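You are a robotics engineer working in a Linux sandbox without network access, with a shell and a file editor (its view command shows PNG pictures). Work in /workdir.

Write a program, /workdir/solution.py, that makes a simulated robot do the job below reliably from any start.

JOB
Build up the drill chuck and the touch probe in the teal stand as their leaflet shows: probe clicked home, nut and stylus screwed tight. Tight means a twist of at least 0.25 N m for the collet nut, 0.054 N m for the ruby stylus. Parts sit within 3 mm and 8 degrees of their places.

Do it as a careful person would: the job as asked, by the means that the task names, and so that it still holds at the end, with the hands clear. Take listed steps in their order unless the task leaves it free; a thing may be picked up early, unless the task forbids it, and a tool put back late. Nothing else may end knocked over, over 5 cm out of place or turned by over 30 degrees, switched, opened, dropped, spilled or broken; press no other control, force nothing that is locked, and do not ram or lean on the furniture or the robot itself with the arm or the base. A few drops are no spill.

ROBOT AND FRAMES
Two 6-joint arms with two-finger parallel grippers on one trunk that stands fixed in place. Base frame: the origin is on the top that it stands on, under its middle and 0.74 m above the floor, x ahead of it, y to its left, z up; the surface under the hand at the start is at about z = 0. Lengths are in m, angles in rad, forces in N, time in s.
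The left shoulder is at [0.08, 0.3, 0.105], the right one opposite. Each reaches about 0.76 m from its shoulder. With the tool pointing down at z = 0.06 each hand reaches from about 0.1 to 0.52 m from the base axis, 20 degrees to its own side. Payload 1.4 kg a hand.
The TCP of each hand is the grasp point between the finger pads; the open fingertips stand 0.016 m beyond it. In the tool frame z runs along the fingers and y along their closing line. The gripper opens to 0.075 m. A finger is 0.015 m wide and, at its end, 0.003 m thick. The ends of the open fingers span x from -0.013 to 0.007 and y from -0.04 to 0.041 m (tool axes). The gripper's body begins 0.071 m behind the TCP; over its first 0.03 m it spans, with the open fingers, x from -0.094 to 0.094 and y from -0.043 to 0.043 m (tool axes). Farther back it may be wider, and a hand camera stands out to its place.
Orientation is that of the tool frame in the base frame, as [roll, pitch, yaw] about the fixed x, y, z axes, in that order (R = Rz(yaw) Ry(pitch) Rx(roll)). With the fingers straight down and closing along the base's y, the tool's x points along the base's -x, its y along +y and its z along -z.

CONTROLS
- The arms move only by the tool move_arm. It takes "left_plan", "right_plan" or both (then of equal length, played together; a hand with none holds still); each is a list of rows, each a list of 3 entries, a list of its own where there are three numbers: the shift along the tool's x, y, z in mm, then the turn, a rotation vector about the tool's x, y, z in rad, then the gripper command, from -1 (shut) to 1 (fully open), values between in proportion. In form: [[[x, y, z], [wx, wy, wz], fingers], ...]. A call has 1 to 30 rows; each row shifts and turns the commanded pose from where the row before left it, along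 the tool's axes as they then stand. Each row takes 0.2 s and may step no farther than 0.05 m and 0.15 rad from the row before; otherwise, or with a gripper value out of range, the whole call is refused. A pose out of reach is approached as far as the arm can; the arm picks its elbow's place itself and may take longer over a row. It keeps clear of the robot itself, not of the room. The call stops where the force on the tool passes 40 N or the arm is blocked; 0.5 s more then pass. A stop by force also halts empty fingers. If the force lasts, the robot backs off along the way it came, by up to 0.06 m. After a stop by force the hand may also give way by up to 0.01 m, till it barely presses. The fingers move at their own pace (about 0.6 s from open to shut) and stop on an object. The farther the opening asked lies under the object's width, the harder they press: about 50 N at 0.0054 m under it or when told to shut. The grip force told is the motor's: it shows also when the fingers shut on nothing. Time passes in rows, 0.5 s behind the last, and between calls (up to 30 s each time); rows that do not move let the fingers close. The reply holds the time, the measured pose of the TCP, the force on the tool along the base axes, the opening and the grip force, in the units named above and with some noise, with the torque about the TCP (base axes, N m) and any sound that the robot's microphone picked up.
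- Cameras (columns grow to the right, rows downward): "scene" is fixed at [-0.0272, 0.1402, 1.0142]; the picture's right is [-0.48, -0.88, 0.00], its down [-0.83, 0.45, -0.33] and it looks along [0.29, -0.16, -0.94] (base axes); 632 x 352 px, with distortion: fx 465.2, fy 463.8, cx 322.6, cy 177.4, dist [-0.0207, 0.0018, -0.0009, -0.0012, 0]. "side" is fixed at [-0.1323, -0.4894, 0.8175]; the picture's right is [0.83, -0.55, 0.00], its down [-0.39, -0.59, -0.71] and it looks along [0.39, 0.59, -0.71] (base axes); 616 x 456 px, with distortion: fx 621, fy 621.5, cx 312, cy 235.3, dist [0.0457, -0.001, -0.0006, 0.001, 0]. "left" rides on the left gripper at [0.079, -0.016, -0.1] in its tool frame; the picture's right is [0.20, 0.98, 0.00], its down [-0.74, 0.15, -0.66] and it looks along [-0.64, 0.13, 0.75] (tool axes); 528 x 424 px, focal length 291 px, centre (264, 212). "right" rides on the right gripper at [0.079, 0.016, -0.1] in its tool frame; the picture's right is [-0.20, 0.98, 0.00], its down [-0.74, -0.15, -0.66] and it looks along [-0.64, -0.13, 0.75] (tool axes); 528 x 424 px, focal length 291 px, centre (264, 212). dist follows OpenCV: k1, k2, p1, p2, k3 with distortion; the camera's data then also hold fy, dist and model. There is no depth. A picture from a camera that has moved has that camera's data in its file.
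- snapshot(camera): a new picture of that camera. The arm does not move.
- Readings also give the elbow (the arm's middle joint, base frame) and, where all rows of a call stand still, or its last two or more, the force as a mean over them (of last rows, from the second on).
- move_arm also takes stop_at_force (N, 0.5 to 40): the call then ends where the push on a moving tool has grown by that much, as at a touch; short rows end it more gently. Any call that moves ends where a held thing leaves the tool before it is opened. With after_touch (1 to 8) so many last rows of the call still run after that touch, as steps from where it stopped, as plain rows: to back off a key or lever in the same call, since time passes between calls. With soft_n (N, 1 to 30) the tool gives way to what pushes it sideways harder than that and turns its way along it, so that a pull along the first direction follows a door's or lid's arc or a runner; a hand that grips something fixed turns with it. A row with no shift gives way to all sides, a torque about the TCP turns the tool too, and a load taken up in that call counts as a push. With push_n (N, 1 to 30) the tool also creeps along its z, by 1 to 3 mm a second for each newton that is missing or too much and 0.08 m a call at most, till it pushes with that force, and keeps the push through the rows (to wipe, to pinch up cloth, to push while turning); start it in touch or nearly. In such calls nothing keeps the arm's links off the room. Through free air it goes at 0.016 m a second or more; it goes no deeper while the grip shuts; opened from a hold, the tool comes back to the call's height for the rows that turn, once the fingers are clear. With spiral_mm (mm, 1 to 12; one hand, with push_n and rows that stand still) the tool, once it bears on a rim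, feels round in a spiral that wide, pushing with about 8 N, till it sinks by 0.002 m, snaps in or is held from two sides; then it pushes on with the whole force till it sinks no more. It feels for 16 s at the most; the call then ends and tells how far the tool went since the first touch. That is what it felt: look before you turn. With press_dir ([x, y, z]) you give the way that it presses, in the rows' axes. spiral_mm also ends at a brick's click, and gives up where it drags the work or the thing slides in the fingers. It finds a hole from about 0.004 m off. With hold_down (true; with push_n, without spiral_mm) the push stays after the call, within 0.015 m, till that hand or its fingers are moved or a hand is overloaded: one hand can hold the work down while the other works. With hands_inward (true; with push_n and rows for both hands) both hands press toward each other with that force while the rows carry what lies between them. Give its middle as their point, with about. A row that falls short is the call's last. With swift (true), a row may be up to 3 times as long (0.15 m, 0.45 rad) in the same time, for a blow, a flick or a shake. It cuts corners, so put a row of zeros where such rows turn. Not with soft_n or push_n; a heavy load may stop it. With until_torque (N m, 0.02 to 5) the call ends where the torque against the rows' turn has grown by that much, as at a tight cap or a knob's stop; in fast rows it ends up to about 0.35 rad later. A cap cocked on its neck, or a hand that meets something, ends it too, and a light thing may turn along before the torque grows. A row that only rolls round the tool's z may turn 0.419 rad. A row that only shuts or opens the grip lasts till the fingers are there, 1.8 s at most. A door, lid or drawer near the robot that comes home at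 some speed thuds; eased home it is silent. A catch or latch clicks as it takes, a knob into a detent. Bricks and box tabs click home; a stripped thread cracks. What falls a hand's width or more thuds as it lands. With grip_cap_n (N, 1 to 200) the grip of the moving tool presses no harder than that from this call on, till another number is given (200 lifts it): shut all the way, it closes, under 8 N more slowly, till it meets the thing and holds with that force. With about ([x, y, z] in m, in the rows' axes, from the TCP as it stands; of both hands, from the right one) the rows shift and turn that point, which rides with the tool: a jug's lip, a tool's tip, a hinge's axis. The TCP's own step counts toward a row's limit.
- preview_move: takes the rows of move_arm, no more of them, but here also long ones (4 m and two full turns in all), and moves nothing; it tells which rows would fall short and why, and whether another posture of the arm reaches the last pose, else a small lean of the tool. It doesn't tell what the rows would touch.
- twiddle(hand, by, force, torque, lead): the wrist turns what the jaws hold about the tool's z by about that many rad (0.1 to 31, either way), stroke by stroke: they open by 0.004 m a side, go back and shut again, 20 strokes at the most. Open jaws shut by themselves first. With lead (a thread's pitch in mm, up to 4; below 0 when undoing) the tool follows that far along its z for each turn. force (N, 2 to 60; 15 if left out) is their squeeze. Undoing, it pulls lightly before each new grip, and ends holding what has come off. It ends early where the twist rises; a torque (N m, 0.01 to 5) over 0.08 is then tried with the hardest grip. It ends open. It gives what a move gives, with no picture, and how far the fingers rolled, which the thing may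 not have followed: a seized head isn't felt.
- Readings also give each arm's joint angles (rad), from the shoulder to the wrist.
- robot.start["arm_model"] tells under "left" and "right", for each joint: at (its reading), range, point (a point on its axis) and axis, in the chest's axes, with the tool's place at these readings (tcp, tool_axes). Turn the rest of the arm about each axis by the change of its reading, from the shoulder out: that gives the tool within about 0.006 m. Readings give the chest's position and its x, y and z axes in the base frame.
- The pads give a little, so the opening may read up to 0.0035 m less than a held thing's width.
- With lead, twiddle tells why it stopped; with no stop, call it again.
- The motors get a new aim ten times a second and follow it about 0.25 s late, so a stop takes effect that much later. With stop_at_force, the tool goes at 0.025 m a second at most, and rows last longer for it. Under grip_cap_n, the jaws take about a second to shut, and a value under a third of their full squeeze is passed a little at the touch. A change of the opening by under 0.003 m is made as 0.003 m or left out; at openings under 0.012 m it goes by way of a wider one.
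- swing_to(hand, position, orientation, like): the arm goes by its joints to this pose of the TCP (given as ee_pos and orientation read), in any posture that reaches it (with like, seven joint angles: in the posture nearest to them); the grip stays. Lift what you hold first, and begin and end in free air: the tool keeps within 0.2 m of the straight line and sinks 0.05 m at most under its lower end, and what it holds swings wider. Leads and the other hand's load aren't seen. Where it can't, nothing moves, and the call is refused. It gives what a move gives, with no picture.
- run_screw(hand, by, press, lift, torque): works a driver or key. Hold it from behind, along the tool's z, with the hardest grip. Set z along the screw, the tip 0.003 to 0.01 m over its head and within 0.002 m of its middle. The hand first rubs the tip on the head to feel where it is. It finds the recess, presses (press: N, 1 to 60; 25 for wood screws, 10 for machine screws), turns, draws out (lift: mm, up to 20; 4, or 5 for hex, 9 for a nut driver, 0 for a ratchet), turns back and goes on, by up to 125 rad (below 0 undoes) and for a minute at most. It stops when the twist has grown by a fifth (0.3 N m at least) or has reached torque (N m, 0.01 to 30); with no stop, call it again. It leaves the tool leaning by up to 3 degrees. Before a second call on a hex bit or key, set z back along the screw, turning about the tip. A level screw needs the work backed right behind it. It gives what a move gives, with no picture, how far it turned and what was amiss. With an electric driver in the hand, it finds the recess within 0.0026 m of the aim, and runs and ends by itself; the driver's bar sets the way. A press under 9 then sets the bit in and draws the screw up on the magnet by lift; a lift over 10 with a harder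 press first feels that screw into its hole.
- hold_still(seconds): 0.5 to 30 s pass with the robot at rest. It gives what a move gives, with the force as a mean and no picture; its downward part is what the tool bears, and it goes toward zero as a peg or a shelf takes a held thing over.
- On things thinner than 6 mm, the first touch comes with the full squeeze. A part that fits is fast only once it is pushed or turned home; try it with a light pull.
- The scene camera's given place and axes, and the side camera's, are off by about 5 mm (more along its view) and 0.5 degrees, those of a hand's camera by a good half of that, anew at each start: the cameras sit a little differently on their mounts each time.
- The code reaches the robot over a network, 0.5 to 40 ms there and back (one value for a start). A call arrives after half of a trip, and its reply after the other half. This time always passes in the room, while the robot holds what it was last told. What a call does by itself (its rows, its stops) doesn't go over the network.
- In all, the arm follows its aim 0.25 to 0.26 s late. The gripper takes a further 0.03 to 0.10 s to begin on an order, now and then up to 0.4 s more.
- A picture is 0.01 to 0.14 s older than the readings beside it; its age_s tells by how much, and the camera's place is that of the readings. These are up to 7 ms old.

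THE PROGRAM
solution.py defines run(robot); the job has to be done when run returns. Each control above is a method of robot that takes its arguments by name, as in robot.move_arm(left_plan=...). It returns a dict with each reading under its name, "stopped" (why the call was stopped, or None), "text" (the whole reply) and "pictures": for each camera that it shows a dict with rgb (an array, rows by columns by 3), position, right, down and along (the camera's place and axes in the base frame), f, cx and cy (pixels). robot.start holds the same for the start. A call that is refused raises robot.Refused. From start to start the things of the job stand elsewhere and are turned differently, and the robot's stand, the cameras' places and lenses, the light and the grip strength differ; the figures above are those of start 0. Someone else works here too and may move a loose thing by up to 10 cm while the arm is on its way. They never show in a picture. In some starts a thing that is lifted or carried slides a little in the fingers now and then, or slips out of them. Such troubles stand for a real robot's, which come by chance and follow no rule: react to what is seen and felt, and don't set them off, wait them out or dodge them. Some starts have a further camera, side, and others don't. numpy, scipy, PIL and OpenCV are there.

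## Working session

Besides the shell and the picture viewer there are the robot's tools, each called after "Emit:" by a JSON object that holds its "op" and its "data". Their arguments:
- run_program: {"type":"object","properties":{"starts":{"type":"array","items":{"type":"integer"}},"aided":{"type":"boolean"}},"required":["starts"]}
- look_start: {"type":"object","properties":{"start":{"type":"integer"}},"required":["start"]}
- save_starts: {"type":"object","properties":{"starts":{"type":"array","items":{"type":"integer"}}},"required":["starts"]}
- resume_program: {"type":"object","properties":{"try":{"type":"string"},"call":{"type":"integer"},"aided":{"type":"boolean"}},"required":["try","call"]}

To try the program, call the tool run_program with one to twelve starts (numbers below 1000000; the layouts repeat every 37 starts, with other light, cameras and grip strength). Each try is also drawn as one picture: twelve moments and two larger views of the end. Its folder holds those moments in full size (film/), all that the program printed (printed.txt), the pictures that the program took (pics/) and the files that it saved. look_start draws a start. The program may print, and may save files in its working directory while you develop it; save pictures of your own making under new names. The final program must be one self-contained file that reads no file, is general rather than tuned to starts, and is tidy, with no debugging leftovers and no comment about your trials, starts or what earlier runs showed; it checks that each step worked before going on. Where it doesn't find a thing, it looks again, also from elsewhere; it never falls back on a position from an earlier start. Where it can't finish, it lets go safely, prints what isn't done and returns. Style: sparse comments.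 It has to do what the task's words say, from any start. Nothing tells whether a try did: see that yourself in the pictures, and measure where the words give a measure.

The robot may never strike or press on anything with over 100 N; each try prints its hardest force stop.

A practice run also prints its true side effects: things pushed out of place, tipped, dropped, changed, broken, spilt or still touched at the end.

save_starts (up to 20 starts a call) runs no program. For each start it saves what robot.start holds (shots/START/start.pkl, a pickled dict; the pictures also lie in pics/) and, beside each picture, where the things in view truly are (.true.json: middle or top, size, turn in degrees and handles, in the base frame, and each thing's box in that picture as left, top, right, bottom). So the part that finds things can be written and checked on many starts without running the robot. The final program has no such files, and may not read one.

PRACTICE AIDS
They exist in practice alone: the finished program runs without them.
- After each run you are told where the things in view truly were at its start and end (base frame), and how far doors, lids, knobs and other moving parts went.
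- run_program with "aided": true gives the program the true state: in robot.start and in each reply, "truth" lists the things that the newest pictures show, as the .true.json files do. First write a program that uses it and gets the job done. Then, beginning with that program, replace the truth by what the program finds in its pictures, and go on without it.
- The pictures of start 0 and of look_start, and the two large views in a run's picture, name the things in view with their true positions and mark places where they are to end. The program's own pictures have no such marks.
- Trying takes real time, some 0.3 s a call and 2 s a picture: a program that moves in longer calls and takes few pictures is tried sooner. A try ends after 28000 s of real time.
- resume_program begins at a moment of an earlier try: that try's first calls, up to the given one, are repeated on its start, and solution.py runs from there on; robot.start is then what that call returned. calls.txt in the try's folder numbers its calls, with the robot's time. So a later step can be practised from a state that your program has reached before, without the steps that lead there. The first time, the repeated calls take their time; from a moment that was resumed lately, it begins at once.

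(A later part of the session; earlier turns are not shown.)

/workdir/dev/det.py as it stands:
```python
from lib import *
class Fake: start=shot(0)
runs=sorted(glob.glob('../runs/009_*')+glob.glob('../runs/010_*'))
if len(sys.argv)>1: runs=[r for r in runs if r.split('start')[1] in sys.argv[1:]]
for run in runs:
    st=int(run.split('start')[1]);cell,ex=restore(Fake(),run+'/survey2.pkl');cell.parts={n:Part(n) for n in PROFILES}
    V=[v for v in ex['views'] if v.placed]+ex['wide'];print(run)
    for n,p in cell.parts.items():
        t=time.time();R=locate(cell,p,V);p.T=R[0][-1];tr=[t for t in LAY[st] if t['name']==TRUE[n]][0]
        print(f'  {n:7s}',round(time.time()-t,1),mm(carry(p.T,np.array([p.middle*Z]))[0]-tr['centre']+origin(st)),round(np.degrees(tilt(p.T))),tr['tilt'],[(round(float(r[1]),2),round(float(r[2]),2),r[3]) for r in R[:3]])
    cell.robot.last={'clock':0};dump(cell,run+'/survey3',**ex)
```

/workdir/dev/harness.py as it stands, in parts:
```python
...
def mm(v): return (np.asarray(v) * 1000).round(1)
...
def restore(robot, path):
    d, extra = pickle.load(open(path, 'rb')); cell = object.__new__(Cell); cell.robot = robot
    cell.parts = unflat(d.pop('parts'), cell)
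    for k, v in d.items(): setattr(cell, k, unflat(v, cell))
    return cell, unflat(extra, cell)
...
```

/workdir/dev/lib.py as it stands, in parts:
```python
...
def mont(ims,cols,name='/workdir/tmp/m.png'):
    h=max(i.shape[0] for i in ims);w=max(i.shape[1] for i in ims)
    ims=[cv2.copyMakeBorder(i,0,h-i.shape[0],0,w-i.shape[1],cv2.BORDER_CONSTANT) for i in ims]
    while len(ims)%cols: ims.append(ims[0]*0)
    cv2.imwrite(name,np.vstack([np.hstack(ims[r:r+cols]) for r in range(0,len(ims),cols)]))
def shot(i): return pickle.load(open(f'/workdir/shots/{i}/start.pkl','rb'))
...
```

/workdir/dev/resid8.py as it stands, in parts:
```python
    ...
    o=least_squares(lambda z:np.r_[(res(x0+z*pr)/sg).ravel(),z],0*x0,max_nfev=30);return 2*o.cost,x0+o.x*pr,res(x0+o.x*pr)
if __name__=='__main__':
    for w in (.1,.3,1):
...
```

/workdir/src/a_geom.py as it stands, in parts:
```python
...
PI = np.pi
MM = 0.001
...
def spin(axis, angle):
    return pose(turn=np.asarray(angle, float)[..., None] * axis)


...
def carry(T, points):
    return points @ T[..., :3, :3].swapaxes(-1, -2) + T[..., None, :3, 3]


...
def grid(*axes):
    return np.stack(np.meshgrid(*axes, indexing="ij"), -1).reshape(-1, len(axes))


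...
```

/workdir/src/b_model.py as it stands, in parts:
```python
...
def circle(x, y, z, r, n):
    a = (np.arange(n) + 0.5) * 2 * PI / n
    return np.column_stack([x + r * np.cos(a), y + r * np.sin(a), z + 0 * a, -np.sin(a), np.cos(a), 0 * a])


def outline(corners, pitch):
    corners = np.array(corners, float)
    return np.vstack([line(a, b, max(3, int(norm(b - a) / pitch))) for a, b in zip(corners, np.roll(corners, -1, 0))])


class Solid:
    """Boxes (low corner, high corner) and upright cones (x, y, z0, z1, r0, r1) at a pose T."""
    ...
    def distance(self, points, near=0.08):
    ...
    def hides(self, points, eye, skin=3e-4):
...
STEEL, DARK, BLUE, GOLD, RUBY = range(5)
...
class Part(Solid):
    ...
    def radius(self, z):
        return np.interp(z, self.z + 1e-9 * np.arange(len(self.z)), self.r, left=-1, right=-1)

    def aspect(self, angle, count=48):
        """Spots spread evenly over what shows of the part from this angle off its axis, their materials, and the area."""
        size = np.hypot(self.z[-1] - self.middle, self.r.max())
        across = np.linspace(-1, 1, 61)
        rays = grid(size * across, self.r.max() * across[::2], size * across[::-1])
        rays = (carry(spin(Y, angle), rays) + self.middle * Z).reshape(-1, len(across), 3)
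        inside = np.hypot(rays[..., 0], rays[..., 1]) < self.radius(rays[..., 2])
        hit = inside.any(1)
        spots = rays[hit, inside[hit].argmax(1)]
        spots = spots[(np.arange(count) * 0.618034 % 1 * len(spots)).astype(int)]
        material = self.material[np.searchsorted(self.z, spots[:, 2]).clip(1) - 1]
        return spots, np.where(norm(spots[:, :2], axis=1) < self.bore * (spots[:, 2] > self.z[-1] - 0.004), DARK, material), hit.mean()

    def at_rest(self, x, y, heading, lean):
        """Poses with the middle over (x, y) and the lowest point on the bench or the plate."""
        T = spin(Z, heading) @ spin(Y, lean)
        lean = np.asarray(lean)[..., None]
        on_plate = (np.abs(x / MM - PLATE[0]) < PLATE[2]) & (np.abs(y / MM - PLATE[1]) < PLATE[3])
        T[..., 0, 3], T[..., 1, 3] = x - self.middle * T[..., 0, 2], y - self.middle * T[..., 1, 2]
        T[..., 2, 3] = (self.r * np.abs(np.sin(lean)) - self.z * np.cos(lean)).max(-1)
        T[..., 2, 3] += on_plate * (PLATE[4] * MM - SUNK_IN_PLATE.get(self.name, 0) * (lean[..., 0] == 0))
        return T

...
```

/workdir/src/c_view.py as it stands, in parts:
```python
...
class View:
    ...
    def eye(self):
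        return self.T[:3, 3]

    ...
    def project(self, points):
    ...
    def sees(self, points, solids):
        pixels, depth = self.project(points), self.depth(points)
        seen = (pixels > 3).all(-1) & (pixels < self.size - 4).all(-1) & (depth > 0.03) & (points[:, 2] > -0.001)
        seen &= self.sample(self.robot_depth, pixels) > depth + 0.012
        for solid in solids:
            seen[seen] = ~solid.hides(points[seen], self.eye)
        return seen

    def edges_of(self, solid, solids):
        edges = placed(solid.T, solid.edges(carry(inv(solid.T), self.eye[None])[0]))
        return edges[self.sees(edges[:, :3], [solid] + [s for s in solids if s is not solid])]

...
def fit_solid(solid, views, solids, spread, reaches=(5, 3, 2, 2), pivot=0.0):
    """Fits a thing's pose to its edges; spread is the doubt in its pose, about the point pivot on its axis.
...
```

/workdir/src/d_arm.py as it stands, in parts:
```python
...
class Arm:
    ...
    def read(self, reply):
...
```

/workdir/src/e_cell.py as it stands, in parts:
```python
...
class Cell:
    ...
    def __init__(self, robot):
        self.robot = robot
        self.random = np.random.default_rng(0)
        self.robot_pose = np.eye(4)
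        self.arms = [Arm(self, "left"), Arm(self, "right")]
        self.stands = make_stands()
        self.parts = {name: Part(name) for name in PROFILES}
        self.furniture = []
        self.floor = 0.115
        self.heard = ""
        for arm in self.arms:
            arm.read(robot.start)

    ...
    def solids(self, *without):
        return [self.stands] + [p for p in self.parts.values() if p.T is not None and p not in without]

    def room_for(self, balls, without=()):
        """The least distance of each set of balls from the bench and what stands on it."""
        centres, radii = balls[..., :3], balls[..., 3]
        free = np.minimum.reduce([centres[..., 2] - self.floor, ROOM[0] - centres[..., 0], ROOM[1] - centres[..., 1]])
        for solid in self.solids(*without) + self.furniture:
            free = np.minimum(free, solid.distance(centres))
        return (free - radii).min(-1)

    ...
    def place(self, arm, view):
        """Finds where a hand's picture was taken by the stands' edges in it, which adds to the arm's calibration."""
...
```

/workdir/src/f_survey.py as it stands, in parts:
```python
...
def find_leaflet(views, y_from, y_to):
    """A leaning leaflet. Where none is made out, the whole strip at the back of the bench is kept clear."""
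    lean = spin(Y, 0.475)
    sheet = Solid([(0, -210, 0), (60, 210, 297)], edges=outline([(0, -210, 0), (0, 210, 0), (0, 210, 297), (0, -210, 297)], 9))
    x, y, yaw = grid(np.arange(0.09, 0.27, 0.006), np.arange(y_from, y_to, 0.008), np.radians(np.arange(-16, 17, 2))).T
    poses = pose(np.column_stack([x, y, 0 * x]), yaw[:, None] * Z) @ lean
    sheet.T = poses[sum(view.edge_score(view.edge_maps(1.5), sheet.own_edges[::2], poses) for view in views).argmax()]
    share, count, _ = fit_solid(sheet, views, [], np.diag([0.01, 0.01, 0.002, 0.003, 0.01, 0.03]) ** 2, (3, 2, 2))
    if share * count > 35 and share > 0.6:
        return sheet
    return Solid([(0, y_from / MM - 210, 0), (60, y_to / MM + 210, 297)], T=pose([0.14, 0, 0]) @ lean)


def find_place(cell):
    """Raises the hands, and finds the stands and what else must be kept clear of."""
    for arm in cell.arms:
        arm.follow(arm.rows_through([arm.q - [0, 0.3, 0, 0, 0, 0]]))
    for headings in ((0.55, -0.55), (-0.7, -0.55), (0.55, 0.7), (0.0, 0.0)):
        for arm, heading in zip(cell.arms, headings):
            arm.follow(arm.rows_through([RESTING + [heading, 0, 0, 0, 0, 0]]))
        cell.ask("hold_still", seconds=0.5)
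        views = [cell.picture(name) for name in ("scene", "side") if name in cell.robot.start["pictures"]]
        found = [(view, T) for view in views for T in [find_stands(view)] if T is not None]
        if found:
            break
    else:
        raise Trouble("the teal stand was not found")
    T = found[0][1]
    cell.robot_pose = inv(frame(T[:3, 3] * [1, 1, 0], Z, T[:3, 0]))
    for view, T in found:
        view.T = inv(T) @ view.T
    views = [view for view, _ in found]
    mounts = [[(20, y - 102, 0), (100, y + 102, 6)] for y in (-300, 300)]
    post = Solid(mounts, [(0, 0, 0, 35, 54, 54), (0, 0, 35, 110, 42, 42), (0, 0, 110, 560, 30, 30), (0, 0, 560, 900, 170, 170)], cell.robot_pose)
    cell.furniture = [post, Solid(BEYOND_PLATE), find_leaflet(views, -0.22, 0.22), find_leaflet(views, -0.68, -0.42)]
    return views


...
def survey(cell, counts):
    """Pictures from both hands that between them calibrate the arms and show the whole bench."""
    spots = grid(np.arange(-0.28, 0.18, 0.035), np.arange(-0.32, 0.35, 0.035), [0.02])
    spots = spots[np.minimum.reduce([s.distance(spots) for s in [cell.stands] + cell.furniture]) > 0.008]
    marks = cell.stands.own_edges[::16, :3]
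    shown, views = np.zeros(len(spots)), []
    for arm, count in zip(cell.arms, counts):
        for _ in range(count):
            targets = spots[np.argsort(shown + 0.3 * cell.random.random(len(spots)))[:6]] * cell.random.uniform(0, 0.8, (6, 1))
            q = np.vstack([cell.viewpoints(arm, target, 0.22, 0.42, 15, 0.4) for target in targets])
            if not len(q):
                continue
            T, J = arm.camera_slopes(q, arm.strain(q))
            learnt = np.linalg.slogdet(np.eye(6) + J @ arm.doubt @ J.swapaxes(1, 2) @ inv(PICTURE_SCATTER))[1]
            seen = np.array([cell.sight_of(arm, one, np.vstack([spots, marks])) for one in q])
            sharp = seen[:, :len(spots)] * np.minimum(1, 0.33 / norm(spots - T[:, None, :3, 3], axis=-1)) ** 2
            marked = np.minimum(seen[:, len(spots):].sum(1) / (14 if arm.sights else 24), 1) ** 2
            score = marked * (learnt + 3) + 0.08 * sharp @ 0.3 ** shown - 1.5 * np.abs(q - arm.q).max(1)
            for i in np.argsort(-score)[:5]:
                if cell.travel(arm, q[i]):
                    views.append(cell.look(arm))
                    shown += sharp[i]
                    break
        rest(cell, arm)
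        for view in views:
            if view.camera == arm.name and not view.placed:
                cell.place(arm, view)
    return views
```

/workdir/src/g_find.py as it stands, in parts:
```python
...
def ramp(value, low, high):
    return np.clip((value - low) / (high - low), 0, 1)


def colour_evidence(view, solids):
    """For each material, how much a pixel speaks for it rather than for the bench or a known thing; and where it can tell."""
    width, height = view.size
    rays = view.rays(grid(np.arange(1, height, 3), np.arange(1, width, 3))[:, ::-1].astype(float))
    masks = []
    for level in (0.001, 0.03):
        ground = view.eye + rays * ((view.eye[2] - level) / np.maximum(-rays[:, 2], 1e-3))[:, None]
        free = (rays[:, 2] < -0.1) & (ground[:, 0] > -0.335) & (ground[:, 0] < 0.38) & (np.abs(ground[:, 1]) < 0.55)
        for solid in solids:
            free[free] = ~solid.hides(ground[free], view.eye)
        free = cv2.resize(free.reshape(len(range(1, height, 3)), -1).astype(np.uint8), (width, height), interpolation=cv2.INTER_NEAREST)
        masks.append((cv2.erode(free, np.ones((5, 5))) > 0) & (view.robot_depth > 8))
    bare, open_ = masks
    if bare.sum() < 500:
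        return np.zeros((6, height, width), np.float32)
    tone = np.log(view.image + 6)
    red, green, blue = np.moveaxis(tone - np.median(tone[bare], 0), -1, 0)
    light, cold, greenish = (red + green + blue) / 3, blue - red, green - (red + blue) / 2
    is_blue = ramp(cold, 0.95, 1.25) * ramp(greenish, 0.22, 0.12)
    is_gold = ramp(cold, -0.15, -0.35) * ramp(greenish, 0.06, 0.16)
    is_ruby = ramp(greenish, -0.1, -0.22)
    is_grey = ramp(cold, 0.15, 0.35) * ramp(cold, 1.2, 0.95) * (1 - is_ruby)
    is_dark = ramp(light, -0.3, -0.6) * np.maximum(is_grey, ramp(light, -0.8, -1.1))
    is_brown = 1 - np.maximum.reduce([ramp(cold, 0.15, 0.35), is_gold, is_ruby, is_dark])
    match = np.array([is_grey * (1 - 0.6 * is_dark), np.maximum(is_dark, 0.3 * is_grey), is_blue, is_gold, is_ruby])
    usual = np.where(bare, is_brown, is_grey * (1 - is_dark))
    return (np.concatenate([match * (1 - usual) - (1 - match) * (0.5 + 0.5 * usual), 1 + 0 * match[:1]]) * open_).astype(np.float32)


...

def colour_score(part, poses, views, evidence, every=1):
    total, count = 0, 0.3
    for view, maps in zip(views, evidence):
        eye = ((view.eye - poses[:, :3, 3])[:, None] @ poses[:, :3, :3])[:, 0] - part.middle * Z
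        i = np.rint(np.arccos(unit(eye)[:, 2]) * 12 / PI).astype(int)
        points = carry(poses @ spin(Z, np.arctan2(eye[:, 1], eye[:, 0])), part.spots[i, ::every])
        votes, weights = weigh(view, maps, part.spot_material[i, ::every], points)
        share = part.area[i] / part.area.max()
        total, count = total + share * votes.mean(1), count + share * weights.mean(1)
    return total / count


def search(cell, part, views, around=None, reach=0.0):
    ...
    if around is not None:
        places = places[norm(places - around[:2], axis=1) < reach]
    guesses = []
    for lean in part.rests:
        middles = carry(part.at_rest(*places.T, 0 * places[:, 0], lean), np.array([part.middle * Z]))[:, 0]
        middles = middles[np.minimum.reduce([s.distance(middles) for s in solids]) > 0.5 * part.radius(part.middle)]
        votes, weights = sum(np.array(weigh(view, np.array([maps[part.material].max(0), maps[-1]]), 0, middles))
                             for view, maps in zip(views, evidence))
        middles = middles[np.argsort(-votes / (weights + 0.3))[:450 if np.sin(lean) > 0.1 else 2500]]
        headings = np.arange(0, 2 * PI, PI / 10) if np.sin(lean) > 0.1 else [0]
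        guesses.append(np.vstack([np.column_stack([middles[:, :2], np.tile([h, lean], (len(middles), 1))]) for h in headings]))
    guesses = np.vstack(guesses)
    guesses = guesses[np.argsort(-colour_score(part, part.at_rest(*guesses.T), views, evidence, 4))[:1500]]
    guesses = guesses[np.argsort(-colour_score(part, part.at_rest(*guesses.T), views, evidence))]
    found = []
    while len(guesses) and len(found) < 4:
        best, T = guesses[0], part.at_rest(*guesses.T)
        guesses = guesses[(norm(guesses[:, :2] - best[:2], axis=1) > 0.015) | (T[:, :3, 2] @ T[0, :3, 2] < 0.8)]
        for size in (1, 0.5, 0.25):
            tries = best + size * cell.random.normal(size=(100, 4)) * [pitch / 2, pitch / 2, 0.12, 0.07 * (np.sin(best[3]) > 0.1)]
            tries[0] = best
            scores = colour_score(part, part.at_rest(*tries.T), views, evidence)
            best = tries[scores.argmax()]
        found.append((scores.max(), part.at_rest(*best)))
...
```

View /workdir/tmp/m.png

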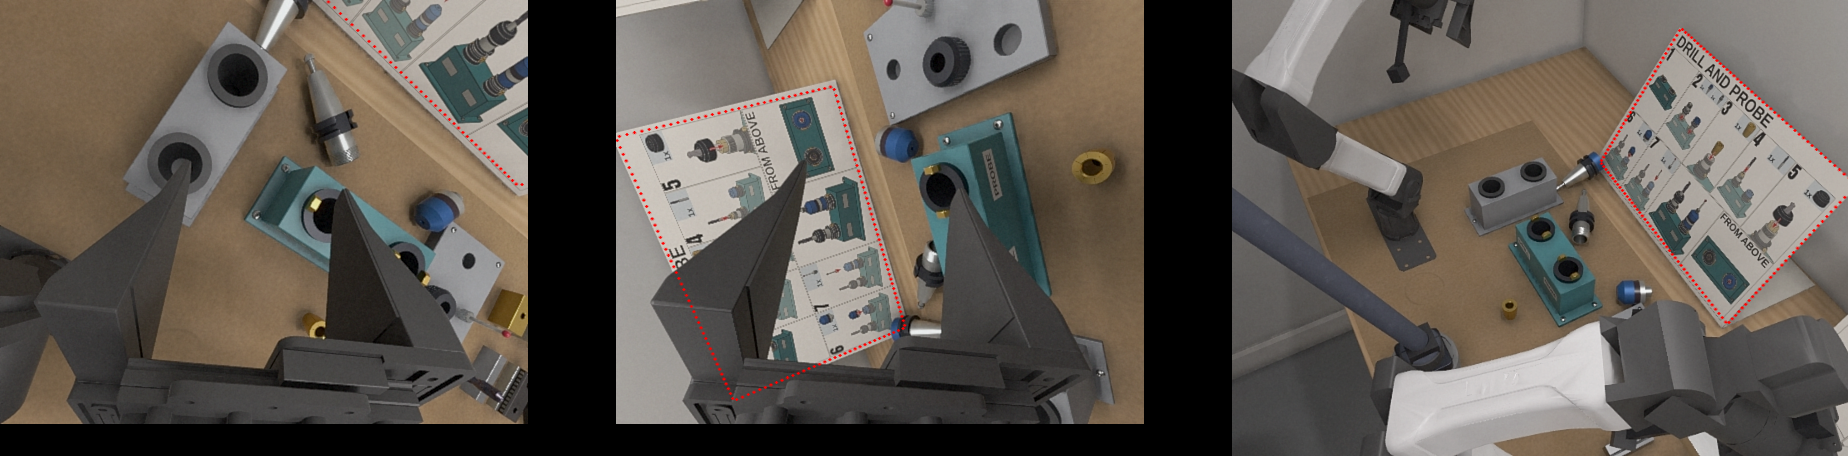

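```bash
cd /workdir && python - <<'E'
s=open('src/f_survey.py').read()
s=s.replace("lean = spin(Y, 0.475)","lean = spin(Y, PI / 6)")
s=s.replace("Solid([(0, -210, 0), (60, 210, 297)], edges=outline([(0, -210, 0), (0, 210, 0), (0, 210, 297), (0, -210, 297)], 9))","Solid([(0, -212, 0), (60, 212, 307)], edges=outline([(0, -211, 6), (0, 211, 6), (0, 211, 307), (0, -211, 307)], 9))")
s=s.replace("y_to / MM + 210, 297)]","y_to / MM + 210, 307)]")
s=s.replace("(0, 0, 110, 560, 30, 30), (0, 0, 560, 900, 170, 170)], cell.robot_pose)","(0, 0, 110, 560, 30, 30)], cell.robot_pose)\n    cell.keep_out = [Solid(cones=[(0, 0, 560, 900, 170, 170)], T=cell.robot_pose)]")
s=s.replace("(0, 0, 0, 35, 54, 54)","(0, 0, 0, 35, 57, 57)")
s=s.replace('''                cell.place(arm, view)
    return views''','''                cell.place(arm, view)
    views = [view for view in views if view.placed]
    for sheet in cell.furniture[2:]:
        if sheet.own_edges is not None:
            fit_solid(sheet, views, [cell.stands], np.diag([0.006, 0.006, 0.001, 0.002, 0.003, 0.015]) ** 2, (9, 6, 4, 3))
    return views''')
open('src/f_survey.py','w').write(s)
s=open('src/e_cell.py').read()
s=s.replace("self.furniture = []","self.furniture, self.keep_out = [], []")
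s=s.replace('''        for solid in self.solids(*without) + self.furniture:
            free = np.minimum''','''        for solid in self.solids(*without) + self.furniture + self.keep_out:
            free = np.minimum''')
open('src/e_cell.py','w').write(s)
s=open('src/g_find.py').read()
a=s.index("def colour_evidence");b=s.index("def colour_score")
s=s[:a]+'''def cover(view, solids):
    """For each pixel, the height from which on nothing known stands before a point seen there."""
    width, height = view.size
    rays = view.rays(grid(np.arange(1, height, 3), np.arange(1, width, 3))[:, ::-1].astype(float))
    levels = np.full(len(rays), 9, np.float32)
    for level in (0.001, 0.011, 0.021, 0.04, 0.075):
        todo = np.flatnonzero((levels > 1) & (rays[:, 2] < -0.1))
        points = view.eye + rays[todo] * ((level - view.eye[2]) / rays[todo, 2:])
        free = (points[:, 0] > -0.335) & (points[:, 0] < 0.38) & (np.abs(points[:, 1]) < 0.55)
        for solid in solids:
            free[free] = ~solid.hides(points[free], view.eye)
        levels[todo[free]] = level
    levels = cv2.resize(levels.reshape(len(range(1, height, 3)), -1), (width, height), interpolation=cv2.INTER_NEAREST)
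    return np.where(view.robot_depth > 8, cv2.dilate(levels, np.ones((5, 5))), 9)


def colour_evidence(view, solids):
    """For each material, how much a pixel speaks for it rather than for the bench or a known thing; last, the cover."""
    levels = cover(view, solids)
    bare = levels < 0.005
    if bare.sum() < 500:
        return np.full((6, *levels.shape), 9, np.float32)
    tone = np.log(view.image + 6)
    red, green, blue = np.moveaxis(tone - np.median(tone[bare], 0), -1, 0)
    light, cold, greenish = (red + green + blue) / 3, blue - red, green - (red + blue) / 2
    is_blue = ramp(cold, 0.95, 1.25) * ramp(greenish, 0.2, 0.12)
    is_teal = ramp(cold, 0.6, 0.85) * ramp(greenish, 0.08, 0.16)
    is_gold = ramp(cold, -0.15, -0.35) * ramp(greenish, 0.06, 0.16)
    is_ruby = ramp(greenish, -0.15, -0.3)
    is_grey = ramp(cold, 0.15, 0.35) * ramp(cold, 1.2, 0.95) * (1 - is_ruby)
    is_dark = ramp(light, -0.2, -0.5) * np.maximum(is_grey, ramp(light, -0.9, -1.2)) * (1 - is_teal)
    is_brown = 1 - np.maximum.reduce([ramp(cold, 0.15, 0.35), is_gold, is_ruby, is_dark])
    match = np.array([is_grey * (1 - 0.3 * is_dark) * (1 - is_teal), np.maximum(is_dark, 0.4 * is_grey), is_blue, is_gold, is_ruby])
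    usual = np.where(bare, is_brown, np.maximum(is_grey * (1 - is_dark), is_teal))
    return np.concatenate([match * (1 - usual) - (1 - match) * (0.4 + 0.6 * usual), levels[None]]).astype(np.float32)


def weigh(view, evidence, material, points):
    """The evidence for the materials at these points and how far it counts, each by the view's sharpness there."""
    pixels, depth = view.project(points), view.depth(points)
    x, y = np.moveaxis(np.rint(np.clip(pixels, 0, view.size - 1)).astype(int), -1, 0)
    weight = (np.abs(pixels - view.size / 2) < view.size / 2).all(-1) * (depth > 0.04) * np.minimum(view.focal[0] / 1000 / depth, 1)
    weight *= points[..., 2] > evidence[-1, y, x] - 0.005
    return weight * evidence[material, y, x], weight


'''+s[b:]
open('src/g_find.py','w').write(s)
s=open('dev/det.py').read()
s=s.replace("print(run)\n","""print(run)
    cell.keep_out=[];cell.furniture[0]=Solid(cell.furniture[0].boxes*1000,[(0, 0, 0, 35, 57, 57), (0, 0, 35, 110, 42, 42), (0, 0, 110, 560, 30, 30)],cell.robot_pose)
    cell.furniture[2:]=[find_leaflet(ex['wide'], -0.22, 0.22), find_leaflet(ex['wide'], -0.68, -0.42)]
    for sheet in cell.furniture[2:]:
        if sheet.own_edges is not None:
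            a=sheet.T[:3,3].copy();r=fit_solid(sheet, V[:-len(ex['wide'])], [cell.stands], np.diag([0.006, 0.006, 0.001, 0.002, 0.003, 0.015]) ** 2, (9, 6, 4, 3));print('  leaflet',mm(a),mm(sheet.T[:3,3]),r[:2])
""")
open('dev/det.py','w').write(s)
E
cd dev; python det.py 0 14 4 22
```

```text
../runs/009_start0
  leaflet [173.9   2.6   0.7] [173.9   2.5   0.7] (np.float64(0.9097888675623801), 521)
  leaflet [ 160.5 -553.9    0. ] [ 158.4 -552.3   -0.2] (np.float64(0.9737704918032787), 305)
  shank   2.6 [ 1.   1.2 -0.1] 76 75 [(0.47, 0.73, 2224), (0.62, 0.48, 674), (0.63, 0.4, 886)]
  probe   2.2 [ 0.6 -0.2 -0.5] 90 90 [(0.5, 0.79, 1384), (0.45, 0.13, 636), (0.46, 0.12, 468)]
  chuck   2.8 [ 0.6  0.9 -0.7] 90 90 [(0.64, 0.76, 1829), (0.66, 0.46, 711), (0.69, 0.42, 614)]
  nut     2.3 [-208.8  340.5  -10.5] 94 0 [(0.72, 0.13, 320), (0.73, 0.1, 202), (0.71, 0.07, 311)]
  collet  2.5 [-0.5  0.8  0. ] 0 0 [(0.35, 0.86, 952), (0.29, 0.47, 886), (0.1, 0.32, 914)]
  drill   2.7 [ 92.7  42.9 -25.2] 86 0 [(0.5, 0.29, 805), (0.46, 0.26, 794), (0.47, 0.2, 294)]
  stylus  2.5 [ 27.2  54.2 -20. ] 95 0 [(0.5, 0.3, 456), (0.44, 0.23, 77), (0.44, 0.18, 78)]
state ../runs/009_start0/survey3 clock 0
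../runs/009_start14
  leaflet [168.4 -37.6   1. ] [168.9 -37.4   0.3] (np.float64(0.8949824970828472), 857)
  leaflet [ 156.8 -551.     0.8] [ 157.6 -551.7    1. ] (np.float64(0.9603174603174603), 126)
  shank   2.4 [-336.4 -116.7  -33.9] 74 180 [(0.45, 0.21, 580), (0.44, 0.17, 707), (0.42, 0.14, 203)]
  probe   2.3 [ 1.   0.2 -0.1] 91 90 [(0.45, 0.85, 1907), (0.45, 0.12, 229), (0.47, 0.06, 250)]
  chuck   2.7 [ 0.3  1.5 -0.4] 91 90 [(0.53, 0.68, 1607), (0.49, 0.45, 1547), (0.46, 0.38, 1614)]
  nut     2.2 [ 0.1  0.5 -0.2] 0 0 [(0.8, 0.91, 914), (0.76, 0.89, 570), (0.76, 0.13, 101)]
  collet  2.4 [ 0.2 -0.3  0.2] 0 0 [(0.57, 0.87, 975), (0.42, 0.56, 786), (0.34, 0.47, 892)]
  drill   2.5 [223.3 228.9 -38.4] 85 0 [(0.58, 0.47, 964), (0.56, 0.42, 986), (0.45, 0.38, 983)]
  stylus  2.5 [161.8 222.9 -40.1] 97 0 [(0.52, 0.44, 436), (0.5, 0.41, 490), (0.46, 0.01, 80)]
state ../runs/009_start14/survey3 clock 0
../runs/010_start22
  leaflet [151.6  42.1   1.4] [152.2  42.6   0.6] (np.float64(0.9898819561551433), 593)
  leaflet [ 157.7 -551.8    1.4] [ 158.1 -551.5    0.7] (np.float64(1.0), 233)
  shank   2.7 [ 0.2 -0.2 -0.4] 84 84 [(0.6, 0.77, 2418), (0.68, 0.31, 490), (0.68, 0.3, 569)]
  probe   2.3 [104.9 210.8   3.1] 99 90 [(0.68, 0.38, 482), (0.66, 0.32, 413), (0.6, 0.36, 516)]
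  chuck   2.6 [-205.3   42.7    0.7] 87 90 [(0.49, 0.2, 54), (0.49, 0.15, 47), (0.43, 0.13, 240)]
  nut     2.4 [-0.   0.3 -0.4] 0 0 [(0.68, 0.88, 931), (0.73, 0.37, 156), (0.54, 0.4, 910)]
  collet  2.4 [-0.4 -0.1 -0.1] 0 0 [(0.52, 0.88, 547), (0.47, 0.51, 453), (0.3, 0.33, 496)]
  drill   2.6 [132.9 426.4 -36.8] 76 0 [(0.78, 0.32, 265), (0.75, 0.23, 162), (0.6, 0.26, 516)]
  stylus  2.7 [ 69.8 449.  -40.3] 95 0 [(0.79, 0.48, 217), (0.72, 0.37, 143), (0.69, 0.34, 130)]
state ../runs/010_start22/survey3 clock 0
../runs/010_start4
  leaflet [192.1  -8.7   0.9] [192.4  -8.8   0.2] (np.float64(0.9485049833887044), 602)
  leaflet [ 162.8 -425.5    1.7] [ 167.6 -425.3   -0.9] (np.float64(0.5679611650485437), 206)
  shank   2.7 [-0.   1.1 -0.4] 77 76 [(0.53, 0.77, 1963), (0.43, 0.16, 885), (0.43, 0.07, 795)]
  probe   2.3 [-0.5  0.3 -0.7] 89 90 [(0.54, 0.82, 1268), (0.41, 0.5, 1198), (0.49, 0.09, 873)]
  chuck   3.0 [ 0.6  1.  -1. ] 89 90 [(0.66, 0.77, 2836), (0.49, 0.45, 2598), (0.5, 0.1, 1126)]
  nut     2.4 [-191.   319.6  -12.1] 92 0 [(0.67, 0.12, 379), (0.65, 0.09, 529), (0.65, 0.08, 612)]
  collet  2.7 [-0.3  0.7 -0. ] 0 0 [(0.47, 0.85, 1161), (0.33, 0.49, 971), (0.18, 0.4, 1072)]
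  drill   2.5 [   0.3 -126.2   -3.9] 0 0 [(0.52, 0.3, 198), (0.5, 0.27, 211), (0.49, 0.22, 178)]
  stylus  2.7 [-184.1  -96.4  -14.7] 0 0 [(0.43, 0.12, 267), (0.43, 0.12, 599), (0.38, 0.07, 560)]
state ../runs/010_start4/survey3 clock 0
```

```bash
cd /workdir && python - <<'E'
s=open('src/b_model.py').read()
a=s.index("    def aspect(");b=s.index("    def at_rest")
s=s[:a]+'''    def aspect(self, angle):
        """Spots on the part as seen from this angle off its axis (every third lies just beside it), their materials, the area."""
        size = np.hypot(self.z[-1] - self.middle, self.r.max()) + 0.006
        across = np.linspace(-1, 1, 61)
        rays = grid(size * across, (self.r.max() + 0.006) * across[::2], size * across[::-1])
        rays = (carry(spin(Y, angle), rays) + self.middle * Z).reshape(-1, len(across), 3)
        inside = np.hypot(rays[..., 0], rays[..., 1]) < self.radius(rays[..., 2])
        hit, depth = inside.any(1), self.distance(rays)
        beside = np.abs(depth.min(1) - 0.004) < 0.0015
        on, off = (found[(np.arange(48) * 0.618034 % 1 * len(found)).astype(int)]
                   for found in (rays[hit, inside[hit].argmax(1)], rays[beside, depth[beside].argmin(1)]))
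        spots = np.where(np.arange(48)[:, None] % 3 == 0, off, on)
        material = self.material[np.searchsorted(self.z, spots[:, 2]).clip(1, len(self.z) - 1) - 1]
        return spots, np.where(norm(spots[:, :2], axis=1) < self.bore * (spots[:, 2] > self.z[-1] - 0.004), DARK, material), hit.mean()

'''+s[b:]
open('src/b_model.py','w').write(s)
s=open('src/g_find.py').read()
s=s.replace("total, count = 0, 0.3","total, count, beside = 0, 0.1 * len(views), np.arange(0, 48, every) % 3 == 0")
s=s.replace("total, count = total + share * votes.mean(1), count + share * weights.mean(1)","total += share * (votes[:, ~beside].mean(1) - 0.7 * np.maximum(votes[:, beside], 0).mean(1))\n        count += share * weights[:, ~beside].mean(1)")
s=s.replace("votes / (weights + 0.3)","votes / (weights + 0.1 * len(views))")
s=s.replace("len(found) < 4","len(found) < 6")
open('src/g_find.py','w').write(s)
E
cd dev; python det.py 0 14 4 22 | grep -v leaflet
```

```text
../runs/009_start0
  shank   2.9 [2.9 1.3 3.8] 80 75 [(0.44, 0.71, 2254), (0.43, 0.71, 2230), (0.44, 0.63, 2318)]
  probe   2.5 [ 0.6 -0.2 -0.6] 90 90 [(0.39, 0.79, 1383), (0.19, 0.42, 1295), (0.15, 0.38, 1272)]
  chuck   3.2 [ 0.6  0.9 -0.8] 90 90 [(0.49, 0.76, 1829), (0.47, 0.76, 1830), (0.38, 0.52, 2127)]
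  nut     2.5 [ 0.7 -0.5 -0.6] 0 0 [(0.53, 0.86, 805), (0.52, 0.86, 465), (0.36, 0.32, 638)]
  collet  2.6 [-0.5  0.8  0.1] 0 0 [(0.29, 0.87, 952), (0.15, 0.5, 890), (0.1, 0.33, 997)]
  drill   2.7 [  -9.3 -127.8   -3.2] 0 0 [(0.16, 0.28, 377), (0.16, 0.18, 436), (0.2, 0.14, 556)]
  stylus  2.7 [-174.   -84.3  -14.8] 0 0 [(0.16, 0.24, 247), (0.23, 0.13, 366), (0.21, 0.12, 335)]
state ../runs/009_start0/survey3 clock 0
../runs/009_start14
  shank   2.7 [0.6 0.7 0.3] 180 180 [(0.32, 0.82, 2504), (0.21, 0.59, 1534), (0.22, 0.31, 1365)]
  probe   2.4 [ 1.   0.2 -0.1] 91 90 [(0.42, 0.84, 1907), (0.23, 0.47, 1835), (0.14, 0.16, 582)]
  chuck   2.9 [ 0.1  1.5 -0.5] 91 90 [(0.44, 0.69, 1609), (0.35, 0.7, 1583), (0.34, 0.39, 1531)]
  nut     2.4 [ 0.1  0.4 -0.2] 0 0 [(0.65, 0.91, 915), (0.61, 0.9, 570), (0.41, 0.51, 867)]
  collet  2.6 [ 0.2 -0.3  0.2] 0 0 [(0.43, 0.88, 973), (0.34, 0.58, 786), (0.23, 0.51, 775)]
  drill   2.4 [ 0.1 -0.1  0.5] 0 0 [(0.21, 0.8, 910), (0.05, 0.5, 254), (0.06, 0.44, 188)]
  stylus  2.8 [-42.7  48.8 -20.4] 84 0 [(0.21, 0.32, 559), (0.21, 0.15, 170), (0.17, 0.16, 165)]
state ../runs/009_start14/survey3 clock 0
../runs/010_start22
  shank   2.9 [ 0.2 -0.2 -0.4] 84 84 [(0.55, 0.76, 2419), (0.29, 0.73, 1099), (0.31, 0.28, 700)]
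  probe   2.7 [-0.4  0.6 -0.7] 91 90 [(0.49, 0.78, 2115), (0.3, 0.38, 2142), (0.23, 0.35, 511)]
  chuck   3.3 [-1.7 -2.  -1. ] 80 90 [(0.45, 0.41, 1205), (0.44, 0.33, 1319), (0.4, 0.36, 1130)]
  nut     2.7 [-0.   0.3 -0.4] 0 0 [(0.53, 0.88, 931), (0.51, 0.84, 571), (0.39, 0.36, 745)]
  collet  2.5 [-0.4 -0.1 -0.1] 0 0 [(0.39, 0.88, 551), (0.38, 0.54, 475), (0.27, 0.33, 498)]
  drill   2.7 [ 81.7 422.1 -48.7] 90 0 [(0.36, 0.53, 190), (0.32, 0.29, 120), (0.24, 0.37, 173)]
  stylus  2.8 [-26.3 419.3 -40.4] 95 0 [(0.22, 0.57, 84), (0.21, 0.45, 104), (0.21, 0.11, 424)]
state ../runs/010_start22/survey3 clock 0
../runs/010_start4
  shank   2.9 [-0.1  1.  -0.4] 77 76 [(0.44, 0.77, 1964), (0.25, 0.63, 2592), (0.3, 0.52, 2442)]
  probe   2.6 [-0.5  0.1 -0.6] 90 90 [(0.5, 0.82, 1271), (0.4, 0.52, 1314), (0.35, 0.34, 1285)]
  chuck   3.4 [ 0.6  0.9 -1.1] 89 90 [(0.49, 0.77, 2835), (0.45, 0.51, 2584), (0.44, 0.39, 2512)]
  nut     2.5 [ 0.6  0.3 -0.3] 0 0 [(0.53, 0.92, 872), (0.47, 0.89, 494), (0.38, 0.14, 445)]
  collet  2.7 [-0.3  0.7 -0. ] 0 0 [(0.42, 0.85, 1158), (0.27, 0.49, 977), (0.12, 0.36, 1041)]
  drill   2.7 [-110.4  400.5  -49. ] 94 0 [(0.24, 0.78, 218), (0.17, 0.41, 358), (0.16, 0.28, 217)]
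  stylus  2.9 [-170.8 -114.9  -41. ] 89 0 [(0.2, 0.27, 219), (0.2, 0.13, 537), (0.18, 0.15, 275)]
state ../runs/010_start4/survey3 clock 0
```

```bash
cd /workdir/dev && cat > t5.py <<'E'
from lib import *
class Fake: start=shot(0)
ims=[]
def crop(v,c,pts=(),half=.075,size=300):
    u=v.project(c[None])[0];r=half*v.focal[0]/v.depth(c[None])[0];sc=size/2/r
    M=np.array([[sc,0,size/2-sc*u[0]],[0,sc,size/2-sc*u[1]]]);im=cv2.warpAffine((255*(v.rgb[...,::-1]/255)**.7).astype(np.uint8),M,(size,size),flags=cv2.INTER_CUBIC)
    for x,y in (v.project(pts[:,:3])@M[:,:2].T+M[:,2] if len(pts) else ()): cv2.circle(im,(int(x*16),int(y*16)),12,(0,0,255),-1,cv2.LINE_AA,4)
    return im
if __name__=='__main__':
  for run,n,c in(('010_start22','chuck',(.038,.24,.022)),('010_start4','drill',(-.03,-.21,.05)),('009_start0','drill',(-.03,-.21,.05))):
    cell,ex=restore(Fake(),'../runs/'+run+'/survey3.pkl');c=np.array(c)
    V=[v for v in ex['views']+ex['wide'] if v.sees(c[None],[cell.stands])[0]][:6]
    ims+=[crop(v,c,v.edges_of(cell.parts[n],[cell.stands]) if n=='chuck' else ()) for v in V]+[np.zeros((9,9,3),np.uint8)]*(6-len(V))
  mont(ims,6)
E
python t5.py
```

```text
(no output)
```

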